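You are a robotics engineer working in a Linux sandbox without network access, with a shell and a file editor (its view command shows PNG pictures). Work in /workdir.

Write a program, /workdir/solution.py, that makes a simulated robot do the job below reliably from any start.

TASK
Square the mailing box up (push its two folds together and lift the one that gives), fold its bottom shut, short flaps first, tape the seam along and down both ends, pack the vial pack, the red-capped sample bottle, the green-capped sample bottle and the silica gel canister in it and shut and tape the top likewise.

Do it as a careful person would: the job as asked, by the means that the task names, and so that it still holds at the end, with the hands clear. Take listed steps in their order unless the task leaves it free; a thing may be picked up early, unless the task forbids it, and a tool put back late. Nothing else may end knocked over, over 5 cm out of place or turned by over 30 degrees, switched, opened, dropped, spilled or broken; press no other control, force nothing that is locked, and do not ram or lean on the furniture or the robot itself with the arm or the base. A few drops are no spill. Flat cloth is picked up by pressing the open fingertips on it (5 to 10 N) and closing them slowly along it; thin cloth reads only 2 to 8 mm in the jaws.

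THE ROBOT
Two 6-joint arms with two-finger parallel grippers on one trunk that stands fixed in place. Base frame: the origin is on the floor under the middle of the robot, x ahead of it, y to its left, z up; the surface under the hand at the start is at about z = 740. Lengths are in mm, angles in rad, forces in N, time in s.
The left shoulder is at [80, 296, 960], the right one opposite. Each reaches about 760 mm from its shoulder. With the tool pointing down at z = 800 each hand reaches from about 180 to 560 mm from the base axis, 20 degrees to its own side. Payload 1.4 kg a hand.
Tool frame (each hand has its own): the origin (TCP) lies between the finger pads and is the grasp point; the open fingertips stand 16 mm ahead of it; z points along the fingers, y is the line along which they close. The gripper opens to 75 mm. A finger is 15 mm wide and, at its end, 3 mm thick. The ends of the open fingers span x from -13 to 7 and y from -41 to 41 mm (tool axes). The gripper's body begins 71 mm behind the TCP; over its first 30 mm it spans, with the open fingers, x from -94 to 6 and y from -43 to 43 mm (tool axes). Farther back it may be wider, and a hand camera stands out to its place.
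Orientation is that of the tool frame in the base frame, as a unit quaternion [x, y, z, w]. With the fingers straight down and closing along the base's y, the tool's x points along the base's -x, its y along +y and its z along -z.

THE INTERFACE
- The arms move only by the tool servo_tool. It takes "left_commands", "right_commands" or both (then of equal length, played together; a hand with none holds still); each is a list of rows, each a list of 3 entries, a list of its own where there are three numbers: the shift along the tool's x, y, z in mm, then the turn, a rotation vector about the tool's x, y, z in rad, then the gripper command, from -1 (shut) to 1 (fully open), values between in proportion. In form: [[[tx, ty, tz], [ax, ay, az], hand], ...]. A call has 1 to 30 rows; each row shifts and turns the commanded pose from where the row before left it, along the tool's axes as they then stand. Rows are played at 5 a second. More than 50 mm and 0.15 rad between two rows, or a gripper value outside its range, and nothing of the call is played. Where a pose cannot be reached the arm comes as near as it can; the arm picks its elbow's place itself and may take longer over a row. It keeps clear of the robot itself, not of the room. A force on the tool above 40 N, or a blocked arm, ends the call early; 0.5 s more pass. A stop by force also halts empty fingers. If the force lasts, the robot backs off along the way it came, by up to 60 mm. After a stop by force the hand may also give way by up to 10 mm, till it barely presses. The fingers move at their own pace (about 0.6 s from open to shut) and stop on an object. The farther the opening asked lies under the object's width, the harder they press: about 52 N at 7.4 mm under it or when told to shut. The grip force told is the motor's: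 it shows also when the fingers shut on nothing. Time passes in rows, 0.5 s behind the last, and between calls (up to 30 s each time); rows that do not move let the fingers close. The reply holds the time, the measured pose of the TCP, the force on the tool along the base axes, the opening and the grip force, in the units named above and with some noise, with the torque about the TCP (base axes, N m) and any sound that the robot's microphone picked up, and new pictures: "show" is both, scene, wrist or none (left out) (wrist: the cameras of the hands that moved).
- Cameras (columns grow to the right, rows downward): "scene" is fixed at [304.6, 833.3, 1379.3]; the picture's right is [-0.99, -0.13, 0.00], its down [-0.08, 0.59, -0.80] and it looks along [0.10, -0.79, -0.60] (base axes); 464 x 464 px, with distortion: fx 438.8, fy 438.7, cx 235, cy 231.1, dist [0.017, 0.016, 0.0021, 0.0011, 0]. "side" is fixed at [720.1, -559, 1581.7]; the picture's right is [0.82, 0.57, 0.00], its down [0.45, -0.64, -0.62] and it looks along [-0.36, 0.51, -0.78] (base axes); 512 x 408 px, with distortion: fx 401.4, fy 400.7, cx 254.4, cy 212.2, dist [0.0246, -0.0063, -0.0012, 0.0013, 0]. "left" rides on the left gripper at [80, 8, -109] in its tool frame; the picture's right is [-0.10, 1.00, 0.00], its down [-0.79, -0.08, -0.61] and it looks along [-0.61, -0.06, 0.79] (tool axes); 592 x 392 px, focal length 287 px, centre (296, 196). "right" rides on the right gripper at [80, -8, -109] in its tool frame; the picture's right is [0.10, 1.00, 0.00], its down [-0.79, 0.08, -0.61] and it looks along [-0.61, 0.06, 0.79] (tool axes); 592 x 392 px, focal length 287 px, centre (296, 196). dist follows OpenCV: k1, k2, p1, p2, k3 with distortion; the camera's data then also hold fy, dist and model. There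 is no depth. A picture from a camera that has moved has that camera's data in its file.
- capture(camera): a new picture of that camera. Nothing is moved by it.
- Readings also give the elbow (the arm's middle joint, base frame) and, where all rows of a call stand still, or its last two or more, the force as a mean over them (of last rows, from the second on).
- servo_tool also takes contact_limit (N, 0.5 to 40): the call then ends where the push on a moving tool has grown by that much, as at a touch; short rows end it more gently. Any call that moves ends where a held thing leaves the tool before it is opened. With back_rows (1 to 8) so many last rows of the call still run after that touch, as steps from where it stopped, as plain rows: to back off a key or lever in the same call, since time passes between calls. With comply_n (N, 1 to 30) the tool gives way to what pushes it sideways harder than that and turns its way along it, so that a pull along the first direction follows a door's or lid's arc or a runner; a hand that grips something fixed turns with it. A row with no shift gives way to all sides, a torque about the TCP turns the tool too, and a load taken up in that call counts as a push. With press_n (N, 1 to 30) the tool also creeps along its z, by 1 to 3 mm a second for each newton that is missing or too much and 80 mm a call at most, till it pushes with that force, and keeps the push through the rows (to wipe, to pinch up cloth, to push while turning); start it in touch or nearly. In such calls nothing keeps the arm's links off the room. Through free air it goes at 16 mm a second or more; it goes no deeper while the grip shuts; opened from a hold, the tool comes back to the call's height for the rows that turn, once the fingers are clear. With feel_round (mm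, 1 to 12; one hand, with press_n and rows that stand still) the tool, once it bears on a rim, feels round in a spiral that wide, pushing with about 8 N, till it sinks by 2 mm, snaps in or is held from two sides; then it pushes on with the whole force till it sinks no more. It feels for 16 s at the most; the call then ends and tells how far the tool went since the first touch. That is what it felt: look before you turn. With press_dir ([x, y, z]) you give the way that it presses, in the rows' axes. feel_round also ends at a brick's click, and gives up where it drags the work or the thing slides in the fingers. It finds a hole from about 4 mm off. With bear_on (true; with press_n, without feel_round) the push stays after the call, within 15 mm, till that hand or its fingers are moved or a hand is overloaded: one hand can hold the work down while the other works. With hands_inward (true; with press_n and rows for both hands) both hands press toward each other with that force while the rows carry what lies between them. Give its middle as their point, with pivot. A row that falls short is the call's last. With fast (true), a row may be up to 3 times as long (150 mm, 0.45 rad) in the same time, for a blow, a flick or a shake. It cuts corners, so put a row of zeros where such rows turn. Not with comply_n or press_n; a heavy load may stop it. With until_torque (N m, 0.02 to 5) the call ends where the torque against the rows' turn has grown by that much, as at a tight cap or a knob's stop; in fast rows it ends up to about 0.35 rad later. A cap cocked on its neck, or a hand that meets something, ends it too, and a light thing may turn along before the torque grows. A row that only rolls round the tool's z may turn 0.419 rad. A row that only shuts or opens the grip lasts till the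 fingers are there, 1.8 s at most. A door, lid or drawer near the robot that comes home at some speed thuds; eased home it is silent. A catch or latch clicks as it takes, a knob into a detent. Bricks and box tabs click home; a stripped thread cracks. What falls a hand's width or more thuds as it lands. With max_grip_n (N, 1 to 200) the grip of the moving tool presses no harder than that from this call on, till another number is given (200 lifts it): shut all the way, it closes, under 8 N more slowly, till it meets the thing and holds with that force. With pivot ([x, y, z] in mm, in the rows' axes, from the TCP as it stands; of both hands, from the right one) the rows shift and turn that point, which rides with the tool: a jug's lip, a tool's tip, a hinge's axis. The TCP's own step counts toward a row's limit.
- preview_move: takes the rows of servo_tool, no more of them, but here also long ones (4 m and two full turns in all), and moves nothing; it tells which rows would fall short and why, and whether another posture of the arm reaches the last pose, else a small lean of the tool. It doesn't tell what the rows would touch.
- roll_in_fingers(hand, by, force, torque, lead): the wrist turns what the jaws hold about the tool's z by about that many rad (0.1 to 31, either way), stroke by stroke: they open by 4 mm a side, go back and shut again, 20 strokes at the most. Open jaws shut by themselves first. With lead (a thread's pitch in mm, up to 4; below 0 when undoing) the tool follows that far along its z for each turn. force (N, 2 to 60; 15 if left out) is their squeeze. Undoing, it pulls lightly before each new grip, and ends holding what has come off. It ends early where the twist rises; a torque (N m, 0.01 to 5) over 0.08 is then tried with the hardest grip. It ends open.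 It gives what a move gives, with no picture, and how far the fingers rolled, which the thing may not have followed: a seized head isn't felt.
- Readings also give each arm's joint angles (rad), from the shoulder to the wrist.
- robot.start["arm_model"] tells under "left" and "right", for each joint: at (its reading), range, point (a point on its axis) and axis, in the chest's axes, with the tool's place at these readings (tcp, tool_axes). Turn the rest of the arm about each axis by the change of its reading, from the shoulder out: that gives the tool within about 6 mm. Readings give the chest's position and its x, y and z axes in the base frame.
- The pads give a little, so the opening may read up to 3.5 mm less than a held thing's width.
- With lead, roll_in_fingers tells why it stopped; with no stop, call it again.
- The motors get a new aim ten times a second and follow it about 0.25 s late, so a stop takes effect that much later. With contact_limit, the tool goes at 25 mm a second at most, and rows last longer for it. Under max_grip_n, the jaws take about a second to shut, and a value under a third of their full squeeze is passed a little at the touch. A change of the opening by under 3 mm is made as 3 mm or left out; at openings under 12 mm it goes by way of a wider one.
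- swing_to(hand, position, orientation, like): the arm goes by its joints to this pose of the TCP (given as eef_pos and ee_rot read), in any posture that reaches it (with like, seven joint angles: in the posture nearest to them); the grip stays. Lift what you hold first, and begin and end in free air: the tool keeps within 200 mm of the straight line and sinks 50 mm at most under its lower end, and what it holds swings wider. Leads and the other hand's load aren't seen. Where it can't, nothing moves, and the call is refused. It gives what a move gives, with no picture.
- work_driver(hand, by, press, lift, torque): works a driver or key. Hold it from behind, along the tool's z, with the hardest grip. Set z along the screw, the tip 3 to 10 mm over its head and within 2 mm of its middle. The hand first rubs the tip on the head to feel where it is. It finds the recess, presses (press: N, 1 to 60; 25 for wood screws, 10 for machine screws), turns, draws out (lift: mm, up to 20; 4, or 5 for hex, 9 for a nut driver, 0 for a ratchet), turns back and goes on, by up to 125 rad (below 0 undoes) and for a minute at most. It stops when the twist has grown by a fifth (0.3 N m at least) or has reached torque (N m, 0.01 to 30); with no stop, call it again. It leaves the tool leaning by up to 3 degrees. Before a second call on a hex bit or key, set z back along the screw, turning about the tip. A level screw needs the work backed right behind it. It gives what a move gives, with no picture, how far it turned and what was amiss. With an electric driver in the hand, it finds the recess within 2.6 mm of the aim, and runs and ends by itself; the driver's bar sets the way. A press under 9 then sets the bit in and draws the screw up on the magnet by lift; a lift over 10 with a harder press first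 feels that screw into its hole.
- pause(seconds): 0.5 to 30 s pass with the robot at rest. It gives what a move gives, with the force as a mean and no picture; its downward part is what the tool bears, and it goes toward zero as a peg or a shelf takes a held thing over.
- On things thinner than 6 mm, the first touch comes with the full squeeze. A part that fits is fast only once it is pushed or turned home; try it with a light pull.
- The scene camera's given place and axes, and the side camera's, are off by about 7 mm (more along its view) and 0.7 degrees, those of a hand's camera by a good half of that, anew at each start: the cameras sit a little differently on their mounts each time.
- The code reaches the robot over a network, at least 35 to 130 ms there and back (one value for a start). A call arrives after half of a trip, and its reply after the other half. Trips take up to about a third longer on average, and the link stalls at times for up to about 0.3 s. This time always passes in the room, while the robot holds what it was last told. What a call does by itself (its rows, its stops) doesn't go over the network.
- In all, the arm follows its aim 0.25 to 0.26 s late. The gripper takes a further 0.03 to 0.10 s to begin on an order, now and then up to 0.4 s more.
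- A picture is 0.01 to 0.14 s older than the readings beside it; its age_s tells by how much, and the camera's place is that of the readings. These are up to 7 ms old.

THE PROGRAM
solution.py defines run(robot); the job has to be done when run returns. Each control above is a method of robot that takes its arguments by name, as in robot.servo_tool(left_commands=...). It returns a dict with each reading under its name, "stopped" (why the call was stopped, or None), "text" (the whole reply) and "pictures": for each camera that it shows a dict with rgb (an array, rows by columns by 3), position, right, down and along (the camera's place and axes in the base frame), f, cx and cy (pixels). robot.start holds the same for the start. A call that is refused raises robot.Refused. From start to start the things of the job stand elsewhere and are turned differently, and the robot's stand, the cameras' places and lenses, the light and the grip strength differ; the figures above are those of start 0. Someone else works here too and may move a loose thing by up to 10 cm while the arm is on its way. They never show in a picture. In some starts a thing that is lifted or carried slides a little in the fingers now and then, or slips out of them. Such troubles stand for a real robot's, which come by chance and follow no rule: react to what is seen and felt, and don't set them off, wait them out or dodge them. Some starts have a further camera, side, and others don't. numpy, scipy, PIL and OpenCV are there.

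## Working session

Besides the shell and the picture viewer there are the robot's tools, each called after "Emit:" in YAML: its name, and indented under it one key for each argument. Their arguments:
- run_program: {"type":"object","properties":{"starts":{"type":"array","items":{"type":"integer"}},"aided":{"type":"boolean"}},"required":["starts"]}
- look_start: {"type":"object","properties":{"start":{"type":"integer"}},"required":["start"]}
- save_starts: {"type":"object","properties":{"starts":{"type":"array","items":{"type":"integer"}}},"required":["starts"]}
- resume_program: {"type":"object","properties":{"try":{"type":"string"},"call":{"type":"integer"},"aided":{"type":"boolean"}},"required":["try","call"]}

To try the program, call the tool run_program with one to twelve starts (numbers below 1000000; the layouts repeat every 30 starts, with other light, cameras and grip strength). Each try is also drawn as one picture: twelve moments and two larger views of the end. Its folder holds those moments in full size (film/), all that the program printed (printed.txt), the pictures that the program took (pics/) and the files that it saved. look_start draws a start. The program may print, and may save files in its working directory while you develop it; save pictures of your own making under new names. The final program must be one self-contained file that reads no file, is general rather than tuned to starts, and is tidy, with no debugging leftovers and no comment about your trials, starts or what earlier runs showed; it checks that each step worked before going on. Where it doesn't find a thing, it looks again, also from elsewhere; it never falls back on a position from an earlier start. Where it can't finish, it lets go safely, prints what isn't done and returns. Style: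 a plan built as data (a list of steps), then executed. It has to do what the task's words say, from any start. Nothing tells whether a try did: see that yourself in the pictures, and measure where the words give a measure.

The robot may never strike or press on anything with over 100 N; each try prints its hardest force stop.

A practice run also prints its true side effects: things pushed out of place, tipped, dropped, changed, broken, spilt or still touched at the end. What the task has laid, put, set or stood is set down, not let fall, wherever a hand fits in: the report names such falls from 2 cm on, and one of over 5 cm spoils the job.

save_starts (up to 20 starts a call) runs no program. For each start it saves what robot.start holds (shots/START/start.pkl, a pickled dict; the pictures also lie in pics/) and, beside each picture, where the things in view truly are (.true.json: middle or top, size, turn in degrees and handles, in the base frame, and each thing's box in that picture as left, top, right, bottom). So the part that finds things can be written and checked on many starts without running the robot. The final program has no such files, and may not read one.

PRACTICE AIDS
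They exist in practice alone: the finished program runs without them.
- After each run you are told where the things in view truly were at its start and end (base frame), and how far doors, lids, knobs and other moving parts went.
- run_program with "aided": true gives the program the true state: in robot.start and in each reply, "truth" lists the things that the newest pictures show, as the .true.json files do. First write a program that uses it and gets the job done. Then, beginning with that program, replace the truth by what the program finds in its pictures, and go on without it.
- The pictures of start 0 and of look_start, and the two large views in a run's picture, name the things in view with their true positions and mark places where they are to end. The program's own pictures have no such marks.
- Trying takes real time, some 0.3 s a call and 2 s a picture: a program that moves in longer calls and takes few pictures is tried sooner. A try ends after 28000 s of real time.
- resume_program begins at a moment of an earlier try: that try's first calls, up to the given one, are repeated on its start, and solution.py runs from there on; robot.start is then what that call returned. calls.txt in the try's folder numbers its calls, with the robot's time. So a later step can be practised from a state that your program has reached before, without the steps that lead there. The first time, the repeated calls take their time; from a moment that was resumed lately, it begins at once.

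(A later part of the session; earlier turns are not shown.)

View /workdir/tmp/s0.png

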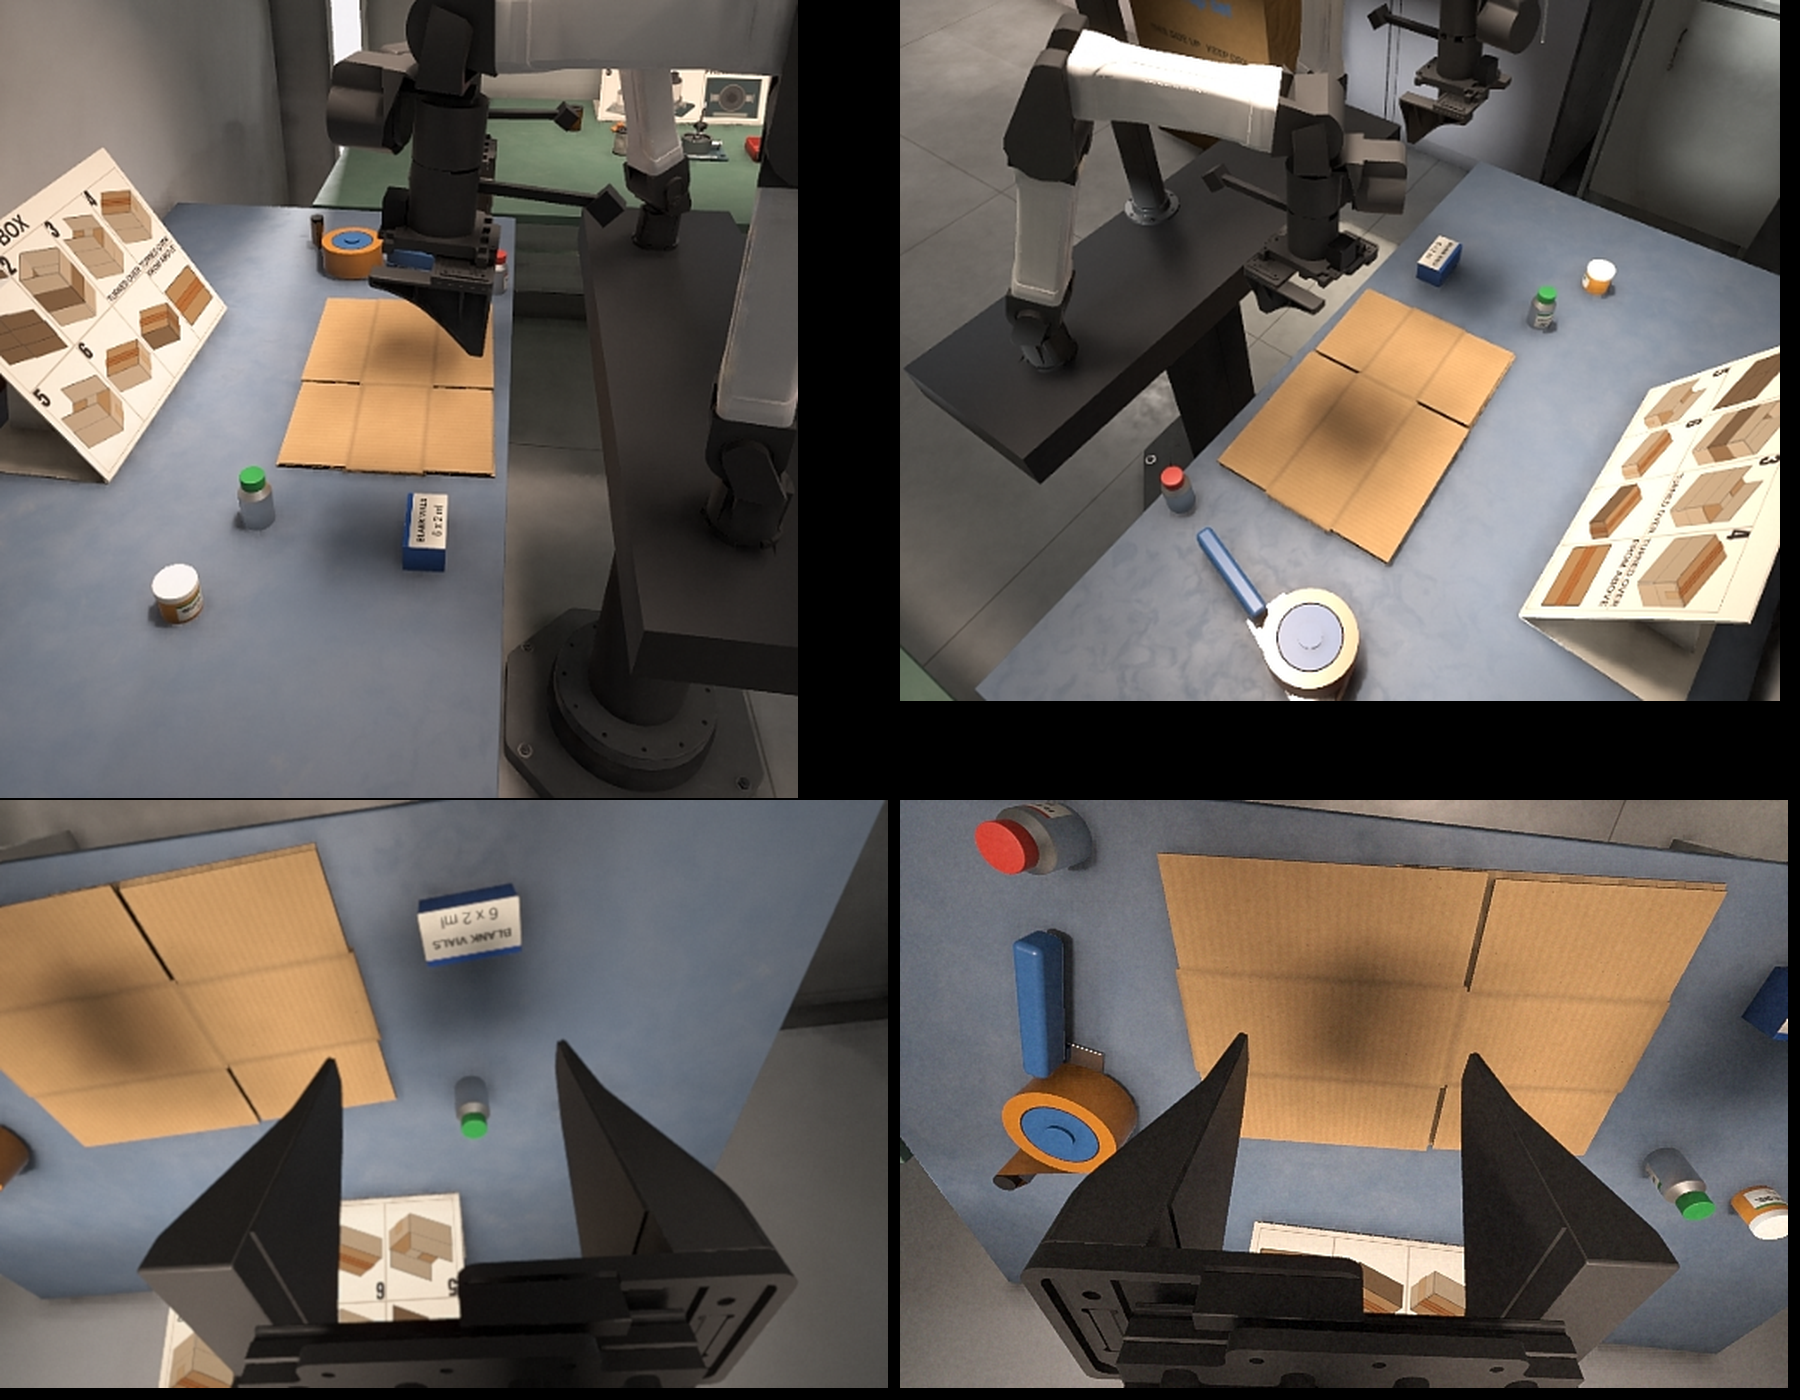

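View /workdir/tmp/s1.png

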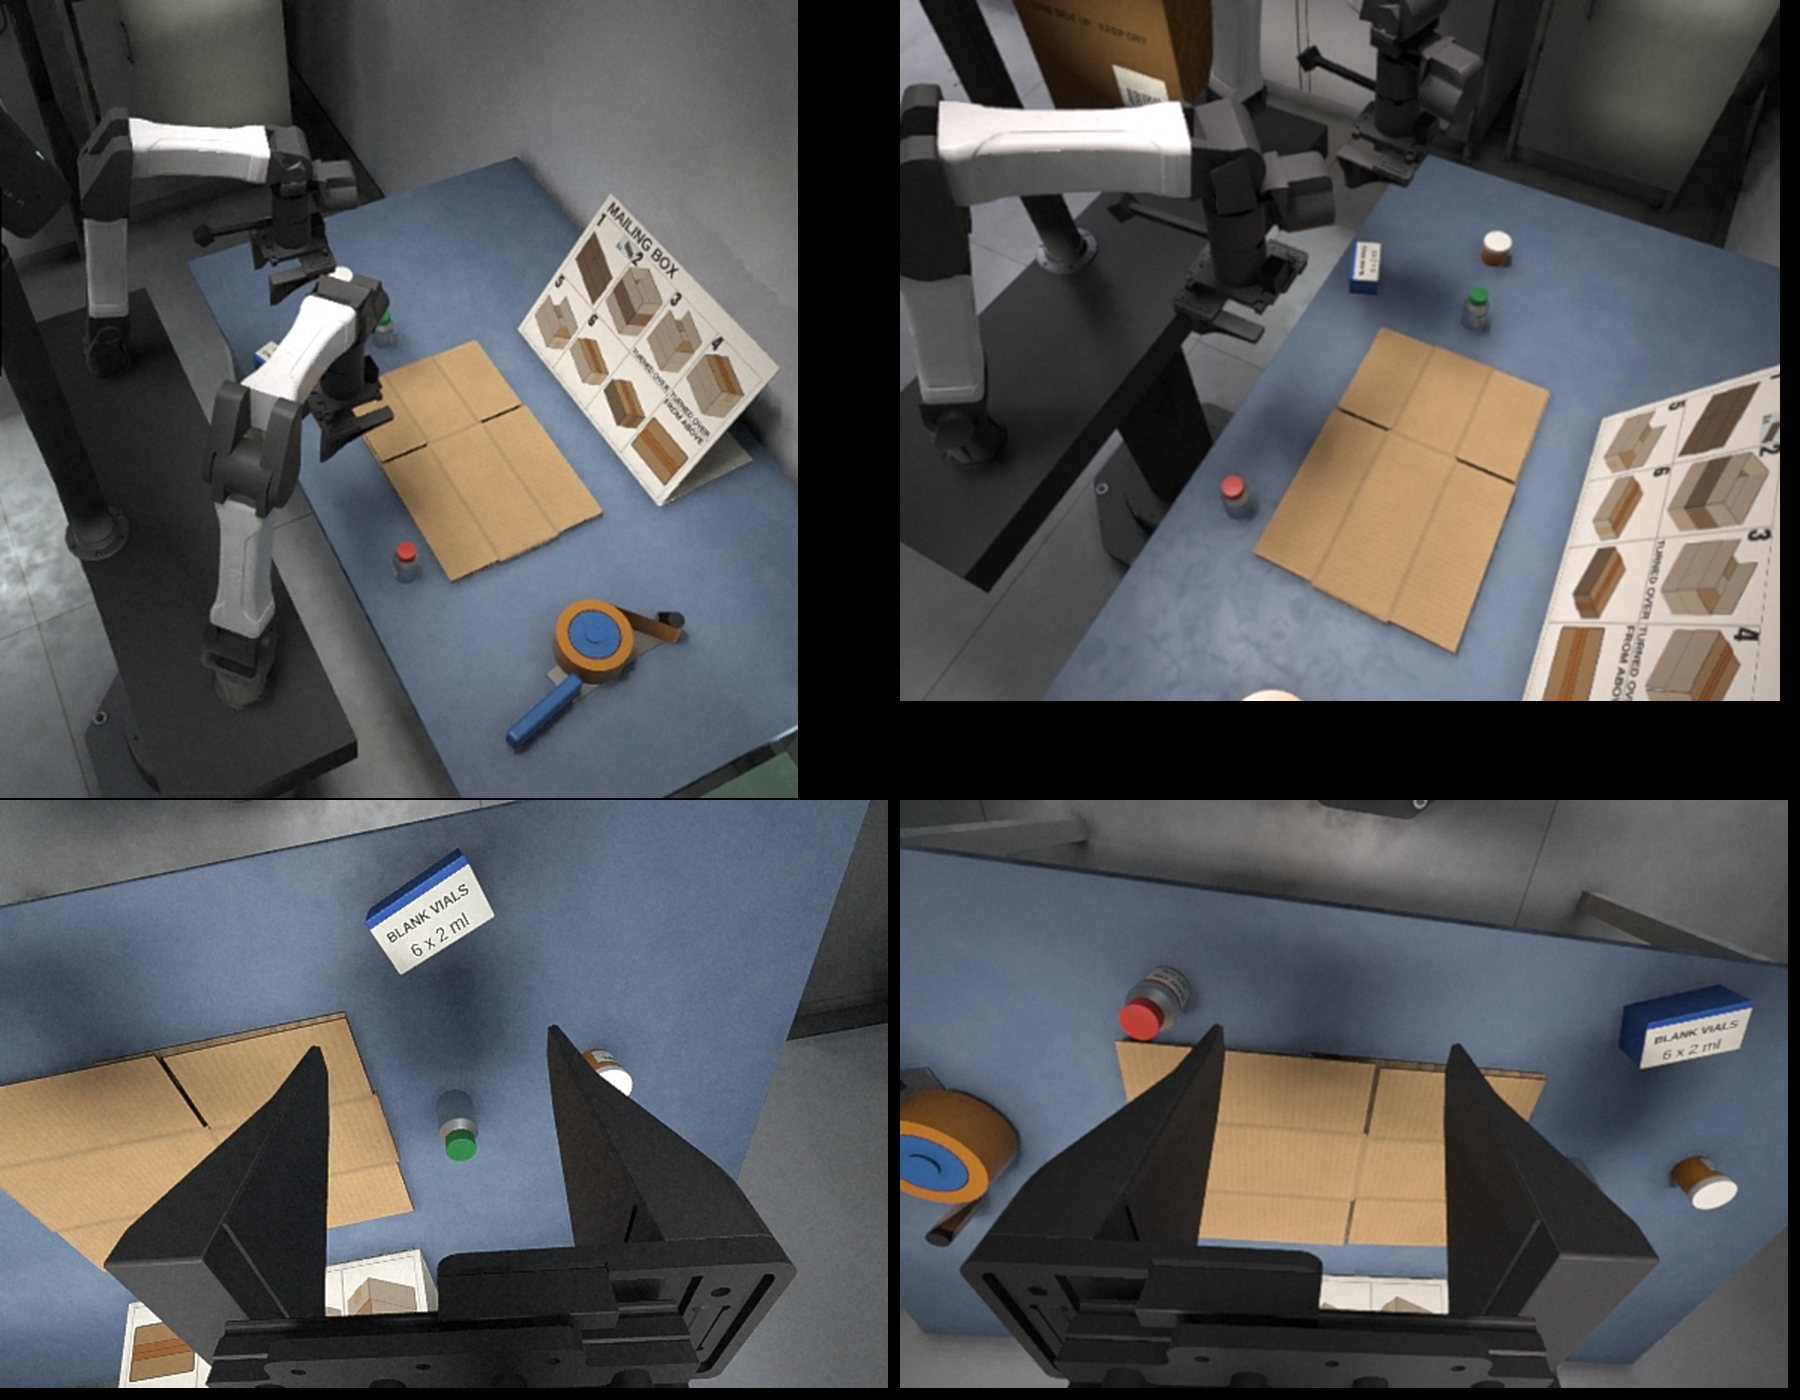

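```bash
cd /workdir; python3 -c "
import json,glob,pickle
for s in range(30):
    T={}
    for f in glob.glob(f'shots/{s}/pics/*.true.json'):
        for t in json.load(open(f))['things']: T[t['name']]=t
    d=pickle.load(open(f'shots/{s}/start.pkl','rb'))
    if s==0: print(list(T))
    o=f'{s:2d} '
    for n in ['mailing box','vial pack','red-capped sample bottle','green-capped sample bottle','silica gel canister']:
        t=T.get(n)
        o+= f\"{n[:3]} {int(t['centre'][0])},{int(t['centre'][1])}\"+(f\",{int(t['centre'][2])} y{int(t['yaw'])} {[int(v) for v in t['size']]}\" if n[0] in 'm' else f\" y{int(t['yaw'])}\" if n[0]=='v' else '')+' | '
    print(o, [k for k in T if 'box' not in k and k not in ['vial pack','red-capped sample bottle','green-capped sample bottle','silica gel canister']], 'side' in d['pictures'], d['pictures']['scene']['position'].astype(int), d['chest position'][2])
"
python3 - <<'E'
import pickle, numpy as np
from PIL import Image
W=Image.new('RGB',(6*330,5*330))
for s in range(30):
    d=pickle.load(open(f'/workdir/shots/{s}/start.pkl','rb'))
    W.paste(Image.fromarray(d['pictures']['scene']['rgb']).resize((330,330),Image.LANCZOS),(s%6*330,s//6*330))
W.save('/workdir/tmp/all.png')
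E
```

```text
['mailing box', 'vial pack', 'mailing box inside', 'red-capped sample bottle', 'green-capped sample bottle', 'silica gel canister', 'mailing box back bottom flap', 'mailing box right bottom flap', 'mailing box back wall', 'mailing box right wall', 'mailing box front bottom flap', 'mailing box left bottom flap', 'mailing box left wall', 'mailing box back top flap', 'mailing box right top flap', 'mailing box front top flap']
 0 mai 427,32,742 y-87 [240, 101, 4] | via 358,258 y-87 | red 301,-331 | gre 554,244 | sil 598,375 |  [] True [ 304  833 1379] 959.8
 1 mai 535,48,742 y-89 [240, 101, 4] | via 325,250 y111 | red 351,-193 | gre 519,242 | sil 502,385 |  [] True [ -13 -891 2190] 959.9
 2 mai 394,6,742 y-84 [240, 101, 4] | via 465,317 y28 | red 349,-330 | gre 580,234 | sil 610,133 |  [] True [ 234 -777 1344] 960.1
 3 mai 347,38,742 y-87 [240, 101, 4] | via 280,279 y114 | red 366,-313 | gre 546,-62 | sil 607,71 |  [] True [ 174  644 1502] 960.0
 4 mai 486,57,742 y-101 [240, 101, 4] | via 333,297 y80 | red 374,-332 | gre 421,239 | sil 514,322 |  [] True [ 290  708 1560] 960.1
 5 mai 410,5,742 y-90 [240, 101, 4] | via 299,258 y142 | red 260,-325 | gre 569,166 | sil 525,257 |  [] True [ 753 -401 1646] 960.1
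 6 mai 460,105,742 y-90 [240, 101, 4] | via 339,398 y92 | red 452,-242 | gre 435,372 | sil 583,292 |  [] True [ 328 -624 1484] 960.0
 7 mai 460,5,742 y-90 [240, 101, 4] | via 518,297 y-129 | red 343,-321 | gre 592,208 | sil 486,182 |  [] True [ 317   17 1868] 960.0
 8 mai 510,55,742 y-90 [240, 101, 4] | via 381,356 y120 | red 465,-274 | gre 647,266 | sil 466,230 |  [] True [ 344  843 1424] 959.9
 9 mai 361,100,742 y-74 [240, 101, 4] | via 440,321 y20 | red 315,-251 | gre 551,281 | sil 327,369 |  [] True [-415 1109 1887] 960.1Traceback (most recent call last):
  File "<string>", line 12, in <module>
    o+= f"{n[:3]} {int(t['centre'][0])},{int(t['centre'][1])}"+(f",{int(t['centre'][2])} y{int(t['yaw'])} {[int(v) for v in t['size']]}" if n[0] in 'm' else f" y{int(t['yaw'])}" if n[0]=='v' else '')+' | '
                       ~^^^^^^^^^^
TypeError: 'NoneType' object is not subscriptable
```

View /workdir/tmp/all.png

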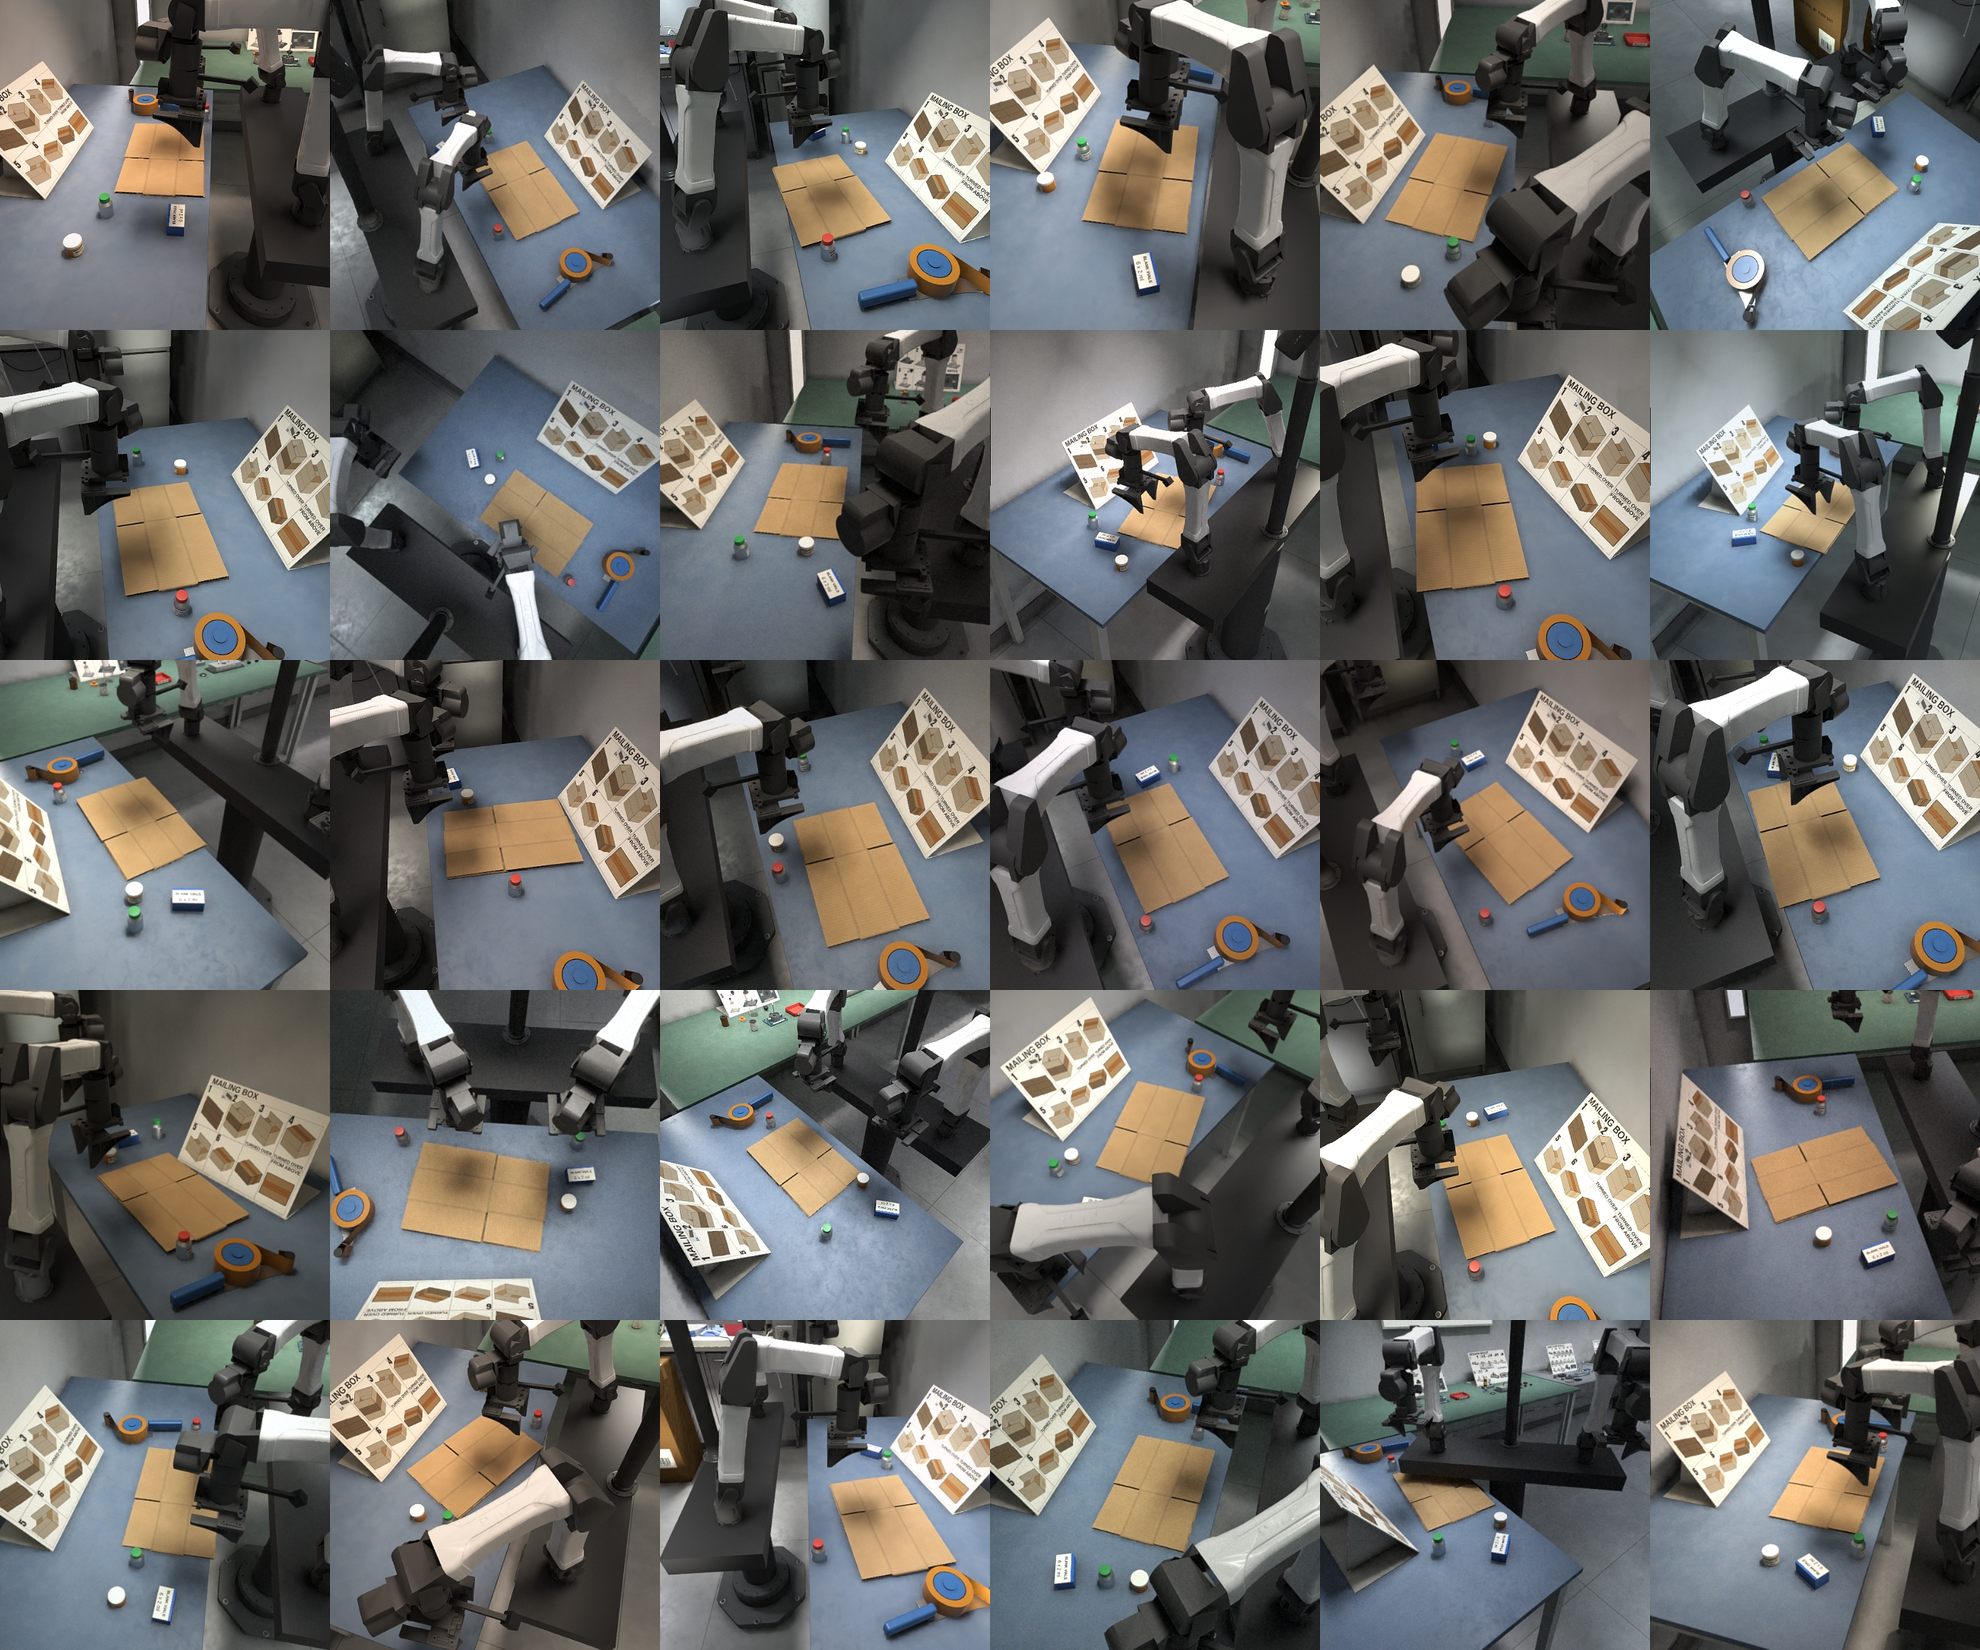

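```bash
cd /workdir; python3 -c "
import json,glob,pickle,numpy as np
for s in range(30):
    T={}
    for f in glob.glob(f'shots/{s}/pics/*.true.json'):
        for t in json.load(open(f))['things']: T[t['name']]=t
    d=pickle.load(open(f'shots/{s}/start.pkl','rb'))
    o=f'{s:2d} '
    a=np.array(T['mailing box']['centre']); b=np.array(T['mailing box back wall']['centre']); c=(a+b)/2
    o+=f'C {c[0]:.0f},{c[1]:.0f} y{T[\"mailing box\"][\"yaw\"]:.0f} dir{np.degrees(np.arctan2(*(b-a)[1::-1])):.0f} '
    for n in ['vial pack','red-capped sample bottle','green-capped sample bottle','silica gel canister']:
        t=T.get(n)
        if t is None: o+='-- | '; continue
        o+= f\"{n[:1]} {int(t['centre'][0])},{int(t['centre'][1])}\"+(f\" y{int(t['yaw'])}\" if n[0]=='v' else '')+' | '
    print(o, [k for k in T if 'box' not in k and k not in ['vial pack','red-capped sample bottle','green-capped sample bottle','silica gel canister']], int('side' in d['pictures']), np.array(d['left_eef_pos']).astype(int),np.array(d['right_eef_pos']).astype(int))
"

```

```text
 0 C 431,-53 y-87 dir-87 v 358,258 y-87 | r 301,-331 | g 554,244 | s 598,375 |  [] 1 [ 313  239 1024] [ 317 -102  983]
 1 C 536,-37 y-89 dir-89 v 325,250 y111 | r 351,-193 | g 519,242 | s 502,385 |  [] 1 [318 236 983] [268 -52 984]
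 2 C 402,-78 y-84 dir-84 v 465,317 y28 | r 349,-330 | g 580,234 | s 610,133 |  [] 1 [334 206 983] [ 315 -107  983]
 3 C 351,-47 y-87 dir-87 v 280,279 y114 | r 366,-313 | g 546,-62 | s 607,71 |  [] 1 [ 255   94 1017] [262 -75 982]
 4 C 470,-26 y-101 dir-101 v 333,297 y80 | r 374,-332 | g 421,239 | s 514,322 |  [] 1 [ 222  499 1032] [269 -43 982]
 5 C 410,-80 y-90 dir-90 v 299,258 y142 | r 260,-325 | g 569,166 | s 525,257 |  [] 1 [286 168 983] [ 314 -109  983]
 6 C 460,20 y-90 dir-90 v 339,398 y92 | r 452,-242 | g 435,372 | s 583,292 |  [] 1 [272 285 983] [269 -45 983]
 7 C 460,-80 y-90 dir-90 v 518,297 y-129 | r 343,-321 | g 592,208 | s 486,182 |  [] 1 [ 244  477 1015] [267 -58 982]
 8 C 510,-30 y-90 dir-90 v 381,356 y120 | r 465,-274 | g 647,266 | s 466,230 |  [] 1 [226 497 981] [262 -76 982]
 9 C 384,18 y-74 dir-74 v 440,321 y20 | r 315,-251 | g 551,281 | s 327,369 |  [] 1 [291 265 982] [271 -24 983]Traceback (most recent call last):
  File "<string>", line 9, in <module>
    a=np.array(T['mailing box']['centre']); b=np.array(T['mailing box back wall']['centre']); c=(a+b)/2
               ~^^^^^^^^^^^^^^^
KeyError: 'mailing box'
```

```bash
cd /workdir; ls shots/10/pics; cat shots/10/pics/000_scene.true.json | head -c 600; echo; for s in $(seq 10 29); do echo -n "$s: "; cat shots/$s/pics/*.true.json | wc -c; done
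```

```text
000_left.json
000_left.png
000_left.true.json
000_right.json
000_right.png
000_right.true.json
000_scene.json
000_scene.png
000_scene.true.json
000_side.json
000_side.png
000_side.true.json
{"time_s": 0.0, "things": [{"name": "vial pack", "centre": [318.0, 232.0, 759.0], "size": [80.0, 45.0, 38.0], "yaw": 128.0, "tilt": 0, "foot_top_z": [740.0, 778.0], "box": [158, 160, 167, 171]}, {"name": "mailing box inside", "top": [342.0, 2.0, 828.0], "size": [228.0, 158.0], "yaw": -99.0}, {"name": "red-capped sample bottle", "centre": [398.0, -347.0, 775.0], "size": [38.0, 38.0, 70.0], "yaw": 50.0, "tilt": 0, "foot_top_z": [740.0, 810.0], "box": [246, 358, 271, 395]}, {"name": "green-capped sample bottle", "centre": [461.0, 167.0, 775.0], "size": [38.0, 38.0, 70.0], "yaw": -106.0, "tilt": 0
10: 13827
11: 13312
12: 11599
13: 13596
14: 13381
15: 13273
16: 12678
17: 13352
18: 13411
19: 13746
20: 13263
21: 7428
22: 13335
23: 6000
24: 13329
25: 11639
26: 13455
27: 11608
28: 12176
29: 13361
```

```bash
cd /workdir; python3 -c "
import json,glob,pickle,numpy as np
for s in range(30):
    T={}
    for f in glob.glob(f'shots/{s}/pics/*.true.json'):
        for t in json.load(open(f))['things']: T[t['name']]=t
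    d=pickle.load(open(f'shots/{s}/start.pkl','rb'))
    o=f'{s:2d} '
    b=np.array(T['mailing box back wall']['centre']); l=np.array(T['mailing box left wall']['centre']); u=(b-l)[:2]; u/=np.linalg.norm(u); c=b[:2]-85*u
    o+=f'C {c[0]:.0f},{c[1]:.0f} dir{np.degrees(np.arctan2(*u[::-1])):.0f} '
    for n in ['vial pack','red-capped sample bottle','green-capped sample bottle','silica gel canister']:
        t=T.get(n)
        if t is None: o+='-- | '; continue
        o+= f\"{n[:1]} {int(t['centre'][0])},{int(t['centre'][1])}\"+(f\" y{int(t['yaw'])}\" if n[0]=='v' else '')+' | '
    if s>=10: print(o, [k for k in T if 'box' not in k and k not in ['vial pack','red-capped sample bottle','green-capped sample bottle','silica gel canister']], int('side' in d['pictures']), np.array(d['left_eef_pos']).astype(int),np.array(d['right_eef_pos']).astype(int))
"

```

```text
10 C 373,-88 dir-99 v 318,232 y128 | r 398,-347 | g 461,167 | s 531,186 |  [] 1 [298 150 982] [263 -73 983]
11 C 443,-78 dir-89 v 592,193 y38 | r 412,-353 | g 636,77 | s 369,200 |  [] 1 [299 147 983] [ 302 -136  983]
12 C 436,-74 dir-92 v 480,272 y146 | r 606,-317 | g 626,257 | s 587,182 |  [] 1 [ 244  483 1009] [ 311 -121 1003]
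13 C 526,6 dir-3 v 380,309 y-81 | r 495,-197 | g 311,257 | s 421,194 |  [] 1 [299 147 984] [266 -60 984]
14 C 520,-241 dir-93 v 403,125 y103 | r 309,-212 | g 490,183 | s 326,-107 |  [] 1 [289 421 982] [ 293 -160  984]
15 C 460,-80 dir-90 v 532,170 y-170 | r 312,-313 | g 638,181 | s 385,313 |  [] 1 [290 161 983] [266 -58 983]
16 C 512,-50 dir-78 v 559,294 y-172 | r 336,-287 | g 517,371 | s 383,214 |  [] 1 [ 233  499 1016] [260 -80 983]
17 C 358,-107 dir-94 v 351,168 y63 | r 293,-354 | g 342,255 | s 578,84 |  [] 1 [305 131 983] [ 301 -141 1004]
18 C 514,-39 dir-87 v 542,305 y179 | r 423,-270 | g 663,296 | s 445,225 |  [] 1 [ 313  241 1010] [261 -79 982]
19 C 465,-83 dir-96 v 387,219 y98 | r 301,-335 | g 279,212 | s 475,181 |  [] 1 [ 302  137 1006] [ 306 -131  983]
20 C 510,-30 dir-90 v 431,339 y-53 | r 485,-280 | g 642,258 | s 406,202 |  [] 1 [ 309  246 1006] [ 317 -104  983]Traceback (most recent call last):
  File "<string>", line 9, in <module>
    b=np.array(T['mailing box back wall']['centre']); l=np.array(T['mailing box left wall']['centre']); u=(b-l)[:2]; u/=np.linalg.norm(u); c=b[:2]-85*u
                                                                 ~^^^^^^^^^^^^^^^^^^^^^^^^^
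KeyError: 'mailing box left wall'
```

```bash
cd /workdir; python3 -c "
import json,glob,pickle,numpy as np
for s in range(21,30):
    T={}
    for f in glob.glob(f'shots/{s}/pics/*.true.json'):
        for t in json.load(open(f))['things']: T[t['name']]=t
    d=pickle.load(open(f'shots/{s}/start.pkl','rb'))
    o=f'{s:2d} '
    t=T.get('mailing box back wall') or T.get('mailing box right wall')
    ax=np.array(t['axis'][:2]); u=np.array([-ax[1],ax[0]]); b=np.array(t['centre']); c=b[:2]-85*u
    o+=f'C {c[0]:.0f},{c[1]:.0f} dir{np.degrees(np.arctan2(*u[::-1])):.0f} '
    for n in ['vial pack','red-capped sample bottle','green-capped sample bottle','silica gel canister']:
        t=T.get(n)
        if t is None: o+='-- | '; continue
        o+= f\"{n[:1]} {int(t['centre'][0])},{int(t['centre'][1])}\"+(f\" y{int(t['yaw'])}\" if n[0]=='v' else '')+' | '
    if s>=10: print(o, [k for k in T if 'box' not in k and k not in ['vial pack','red-capped sample bottle','green-capped sample bottle','silica gel canister']], int('side' in d['pictures']), np.array(d['left_eef_pos']).astype(int),np.array(d['right_eef_pos']).astype(int))
"
cat > solution.py <<'E'
import numpy as np, json
from scipy.spatial.transform import Rotation as R
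def run(robot):
    print(json.dumps(robot.start.get('truth'))[:3000])
    s=robot.start
    def go(h,p,Rm):
        return robot.swing_to(hand=h,position=list(p),orientation=list(R.from_matrix(Rm).as_quat()))
    D=np.diag([-1.,1,-1])
    def ry(a): return R.from_euler('y',a,degrees=True).as_matrix()
    def rz(a): return R.from_euler('z',a,degrees=True).as_matrix()
    r=go('right',[450,0,1000],ry(-40)@D); print(r['text'])
    r=robot.capture(camera='right'); print(r.keys(), r['text'])
    r=go('right',[560,0,1000],ry(-30)@D); robot.capture(camera='right')
    r=go('right',[560,-100,1000],ry(-30)@D); robot.capture(camera='right')
    r=go('right',[560,100,1000],ry(-30)@D); robot.capture(camera='right')
    r=go('right',[400,-430,950],ry(0)@D); robot.capture(camera='right')
    r=go('right',[500,-430,880],ry(15)@D); r=robot.capture(camera='right')
    r=go('right',[450,-330,860],rz(-60)@ry(-10)@D); r=robot.capture(camera='right')
    r=go('right',[450,-560,860],rz(60)@ry(-10)@D); r=robot.capture(camera='right')
    print([t['name'] for t in r['truth']])
    print(r['truth'])
E
```

```text
21 C 473,-46 dir-68 v 408,296 y31 | r 475,-305 | g 596,288 | s 596,222 |  ['blue tape gun'] 1 [236 489 982] [ 282 -430  981]
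22 C 464,60 dir-86 v 572,382 y10 | r 357,-192 | g 359,326 | s 475,359 |  [] 1 [184 524 982] [273   3 983]Traceback (most recent call last):
  File "<string>", line 10, in <module>
    ax=np.array(t['axis'][:2]); u=np.array([-ax[1],ax[0]]); b=np.array(t['centre']); c=b[:2]-85*u
                ~^^^^^^^^
TypeError: 'NoneType' object is not subscriptable
```

Emit:
run_program:
  starts: [0]
  aided: true

```text
start 0: the program crashed; ended at 1 s after 3 calls; force stops 0; side effects: none; picture: runs/003_start0/film.png
truly, at the start (base frame, mm): mailing box middle [427.0, 32.0, 742.0], turned -87.0 degrees; vial pack middle [358.0, 258.0, 759.0], turned -87.0 degrees; mailing box inside top [383.0, 30.0, 828.0], turned -87.0 degrees; red-capped sample bottle middle [301.0, -331.0, 775.0], turned -74.0 degrees; green-capped sample bottle middle [554.0, 244.0, 775.0], turned 61.0 degrees; silica gel canister middle [598.0, 375.0, 761.0], turned -93.0 degrees; mailing box back bottom flap middle [341.0, -142.0, 752.0], turned to 0.0 degrees (shut 90.0, open 0.0); mailing box right bottom flap middle [347.0, -177.0, 745.0], turned to -0.0 degrees (shut 90.0, open 0.0); mailing box back wall middle [435.0, -138.0, 752.0], turned to 178.0 degrees (shut 90.0, open 0.0); mailing box right wall middle [437.0, -173.0, 745.0], turned to 2.0 degrees (shut 90.0, open 0.0); mailing box front bottom flap middle [333.0, 28.0, 742.0], turned to 0.0 degrees (shut 90.0, open 0.0); mailing box left bottom flap middle [336.0, 63.0, 749.0], turned to 0.0 degrees (shut 90.0, open 0.0); mailing box left wall middle [426.0, 67.0, 749.0], turned to 2.0 degrees (shut 90.0, open 0.0); mailing box back top flap middle [529.0, -133.0, 752.0], turned to 0.0 degrees (shut 90.0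, open 0.0); mailing box right top flap middle [527.0, -169.0, 745.0], turned to -0.0 degrees (shut 90.0, open 0.0); mailing box front top flap middle [521.0, 36.0, 742.0], turned to 0.0 degrees (shut 90.0, open 0.0)
truly, at the end (base frame, mm): mailing box middle [427.0, 32.0, 742.0], turned -87.0 degrees; vial pack middle [358.0, 258.0, 759.0], turned -87.0 degrees; mailing box inside top [383.0, 30.0, 828.0], turned -87.0 degrees; red-capped sample bottle middle [301.0, -331.0, 775.0], turned -74.0 degrees; green-capped sample bottle middle [554.0, 244.0, 775.0], turned 61.0 degrees; silica gel canister middle [598.0, 375.0, 761.0], turned -93.0 degrees; mailing box left wall middle [426.0, 67.0, 749.0], turned to 2.0 degrees (shut 90.0, open 0.0); mailing box front top flap middle [521.0, 36.0, 742.0], turned to 0.0 degrees (shut 90.0, open 0.0); mailing box left top flap middle [515.0, 71.0, 749.0], turned to 0.0 degrees (shut 90.0, open 0.0); mailing box back wall middle [435.0, -138.0, 752.0], turned to 178.0 degrees (shut 90.0, open 0.0); mailing box left bottom flap middle [336.0, 63.0, 749.0], turned to 0.0 degrees (shut 90.0, open 0.0); mailing box front bottom flap middle [333.0, 28.0, 742.0], turned to 0.0 degrees (shut 90.0, open 0.0); mailing box back top flap middle [529.0, -133.0, 752.0], turned to 0.0 degrees (shut 90.0, open 0.0); mailing box back bottom flap middle [341.0, -142.0, 752.0], turned to 0.0 degrees (shut 90.0, open 0.0); mailing box right wall middle [437.0, -173.0, 745.0], turned to 2.0 degrees (shut 90.0, open 0.0); mailing box right top flap middle [527.0, -169.0, 745.0], turned to -0.0 degrees (shut 90.0, open 0.0)
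truly, parts that move: mailing box back bottom flap turns from 90 (shut) to 0 (open) degrees: 0 at the start, 0 to 0 on the way, 0 at the end; mailing box right bottom flap turns from 90 (shut) to 0 (open) degrees: -0 at the start, -0 to -0 on the way, -0 at the end; mailing box back wall turns from 90 (shut) to 0 (open) degrees: 178 at the start, 178 to 178 on the way, 178 at the end; mailing box right wall turns from 90 (shut) to 0 (open) degrees: 2 at the start, 2 to 2 on the way, 2 at the end; mailing box front bottom flap turns from 90 (shut) to 0 (open) degrees: 0 at the start, 0 to 0 on the way, 0 at the end; mailing box left bottom flap turns from 90 (shut) to 0 (open) degrees: 0 at the start, 0 to 0 on the way, 0 at the end; mailing box left wall turns from 90 (shut) to 0 (open) degrees: 2 at the start, 2 to 2 on the way, 2 at the end; mailing box back top flap turns from 90 (shut) to 0 (open) degrees: 0 at the start, 0 to 0 on the way, 0 at the end
9.0], "now": 0.0, "shut_open": [90.0, 0.0]}, {"name": "mailing box left wall", "centre": [426.0, 67.0, 749.0], "moves": "turns", "axis": [-1.0, -0.05, 0.0], "pivot": [430.0, -18.0, 750.0], "now": 2.0, "shut_open": [90.0, 0.0]}, {"name": "mailing box back top flap", "centre": [529.0, -133.0, 752.0], "handles": [[564.0, -132.0, 752.0]], "moves": "turns", "axis": [-0.05, 1.0, 0.0], "pivot": [486.0, -135.0, 752.0], "now": 0.0, "shut_open": [90.0, 0.0]}, {"name": "mailing box right top flap", "centre": [527.0, -169.0, 745.0], "handles": [[561.0, -167.0, 745.0]], "moves": "turns", "axis": [0.05, -1.0, 0.03], "pivot": [484.0, -171.0, 745.0], "now": -0.0, "shut_open": [90.0, 0.0]}, {"name": "mailing box front top flap", "centre": [521.0, 36.0, 742.0], "handles": [[556.0, 38.0, 742.0]], "moves": "turns", "axis": [0.05, -1.0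, 0.0], "pivot": [478.0, 34.0, 742.0], "now": 0.0, "shut_open": [90.0, 0.0]}]
time_s: 1.0
left_eef_pos: [313.7, 240.5, 1024.7]
left_ee_rot: [-0.001, 1.0, 0.002, -0.001]
left_contact_force: [1.5, -0.8, 0.7]
left_ft_torque: [-0.02, 0.01, 0.02]
left_width: 75.0
left_grip_force: 0.1
left_joint angles: [0.199, 0.134, 0.0, 1.504, 1.504, 1.574, 0.201]
left_elbow: [114.1, 289.1, 1222.0]
right_eef_pos: [447.5, -1.8, 999.8]
right_ee_rot: [0.0, 0.941, 0.0, 0.338]
right_contact_force: [0.3, 0.1, -0.3]
right_ft_torque: [-0.05, 0.08, 0.05]
right_width: 75.0
right_grip_force: 0.1
right_joint angles: [0.757, 0.496, 0.0, 1.204, 0.901, 2.023, 0.628]
right_elbow: [165.9, -200.0, 1191.9]
chest position: [-0.0, 0.0, 959.8]
chest axes: [[1.0, 0.0, 0.0], [0.0, 1.0, 0.0], [0.0, 0.0, 1.0]]
dict_keys(['stopped', 'text', 'taken', 'truth', 'pictures']) taken
Traceback (most recent call last):
  File "solution.py", line 13, in run
    r=go('right',[560,0,1000],ry(-30)@D); robot.capture(camera='right')
  File "solution.py", line 7, in go
    return robot.swing_to(hand=h,position=list(p),orientation=list(R.from_matrix(Rm).as_quat()))
           ~~~~~~~~~~~~~~^^^^^^^^^^^^^^^^^^^^^^^^^^^^^^^^^^^^^^^^^^^^^^^^^^^^^^^^^^^^^^^^^^^^^^^
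Refused: it found no way there; nothing moved
```

```bash
cd /workdir; cat > kin.py <<'E'
import numpy as np, pickle
from scipy.spatial.transform import Rotation as R
def rot(axis,a):
    x,y,z=axis; c,s=np.cos(a),np.sin(a); C=1-c
    return np.array([[c+x*x*C,x*y*C-z*s,x*z*C+y*s],[y*x*C+z*s,c+y*y*C,y*z*C-x*s],[z*x*C-y*s,z*y*C+x*s,c+z*z*C]])
def rx(d): return rot((1,0,0),np.radians(d))
def ry(d): return rot((0,1,0),np.radians(d))
def rz(d): return rot((0,0,1),np.radians(d))
D=np.diag([-1.,1,-1])
class Arm:
    def __init__(s,m,chest):
        k=[0,1,3,4,5,6]
        s.at=np.array(m['at'])[k]; s.rng=np.array(m['range'])[k]
        s.pt=np.array(m['point'])[k]+chest; s.ax=np.array(m['axis'])[k]; s.ax/=np.linalg.norm(s.ax,axis=1)[:,None]
        s.tcp=np.array(m['tcp'])+chest; s.R=R.from_matrix(np.array(m['tool_axes']).T).as_matrix()
    def fk(s,q,full=False):
        M=np.eye(3); t=np.zeros(3); P=[];A=[]
        for i in range(6):
            P.append(M@s.pt[i]+t); A.append(M@s.ax[i])
            Ri=rot(s.ax[i],q[i]-s.at[i]); t=t+M@(s.pt[i]-Ri@s.pt[i]); M=M@Ri
        p=M@s.tcp+t
        return (p,M@s.R,np.array(P),np.array(A)) if full else (p,M@s.R)
    def ik(s,p,Rm,q0=None,it=60):
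        q=np.array(s.at if q0 is None else q0,float)
        for _ in range(it):
            pp,RR,P,A=s.fk(q,True)
            e=np.r_[p-pp,200*R.from_matrix(Rm@RR.T).as_rotvec()]
            if np.abs(e).max()<0.05: break
            J=np.vstack([np.cross(A,pp-P).T,200*A.T])
            dq=np.linalg.solve(J.T@J+30*np.eye(6),J.T@e); dq*=min(1,0.4/np.abs(dq).max())
            q=np.clip(q+dq,s.rng[:,0],s.rng[:,1])
        return q,np.linalg.norm(e)
    def margin(s,q): return np.minimum(q-s.rng[:,0],s.rng[:,1]-q).min()
d=pickle.load(open('/workdir/shots/0/start.pkl','rb'))
ARM={h:Arm(d['arm_model'][h],np.array(d['chest position'])) for h in('left','right')}
if __name__=='__main__':
    for h in ARM:
        p,Rm,P,A=ARM[h].fk(np.zeros(6),True); print(h,p.round(1),Rm.round(2).tolist(),P.round(1).tolist(),A.round(2).tolist(),sep='\n')
    a=ARM['right']
    for p,Rm in [([560,0,1000],ry(-30)@D),([560,-100,1000],ry(-30)@D),([520,0,1000],ry(-30)@D),([450,0,1000],ry(-40)@D)]:
        q,e=a.ik(np.array(p),Rm); print(p,q.round(2),e)
    for pitch in (0,-30,-60,-90):
      for z in (750,850,950,1050):
        o=[]
        for r in range(100,900,10):
            q,e=a.ik(np.array([60+r,-300,z]),ry(pitch)@D,np.array([0,.5,1.2,1,1.57,0]))
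            if e<1:o.append(r)
        print(pitch,z,(o[0],o[-1]) if o else None)
E
python3 kin.py
```

```text
left
[  64.   133.8 1542.7]
[[1.0, 0.0, 0.0], [0.0, 0.0, -1.0], [-0.0, 1.0, 0.0]]
[[60.0, 300.0, 918.9], [80.0, 300.0, 959.8], [80.0, 299.9, 1223.8], [20.0, 300.0, 1468.7], [-19.5, 300.1, 1542.7], [20.0, 264.8, 1542.7]]
[[0.0, 0.0, -1.0], [-0.0, 1.0, 0.0], [-0.0, 1.0, -0.0], [-0.0, 1.0, -0.0], [-1.0, -0.0, 0.0], [-0.0, 1.0, -0.0]]
right
[  63.9 -133.7 1542.8]
[[1.0, 0.0, -0.0], [0.0, -0.0, 1.0], [0.0, -1.0, -0.0]]
[[60.0, -300.0, 918.9], [80.0, -299.9, 959.8], [79.9, -300.0, 1223.8], [19.9, -299.9, 1468.8], [-19.6, -300.0, 1542.8], [19.9, -264.7, 1542.8]]
[[0.0, 0.0, 1.0], [-0.0, 1.0, 0.0], [-0.0, 1.0, 0.0], [-0.0, 1.0, -0.0], [1.0, 0.0, 0.0], [-0.0, 1.0, -0.0]]
[560, 0, 1000] [0.58 0.88 0.61 1.14 1.85 0.51] 38.07472631014035
[560, -100, 1000] [0.41 1.06 0.16 1.43 1.77 0.36] 2.4837051733589854
[520, 0, 1000] [0.63 0.85 0.61 1.21 1.87 0.55] 16.61008253478599
[450, 0, 1000] [0.76 0.5  1.2  0.89 2.03 0.63] 0.030487314086823352
0 750 (100, 490)
0 850 (100, 470)
0 950 (100, 410)
0 1050 None
-30 750 (190, 610)
-30 850 (100, 600)
-30 950 (100, 570)
-30 1050 (100, 500)
-60 750 (330, 720)
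-60 850 (280, 720)
-60 950 (160, 700)
-60 1050 (100, 660)
-90 750 (590, 750)
-90 850 (530, 770)
-90 950 (340, 770)
-90 1050 (220, 750)
```

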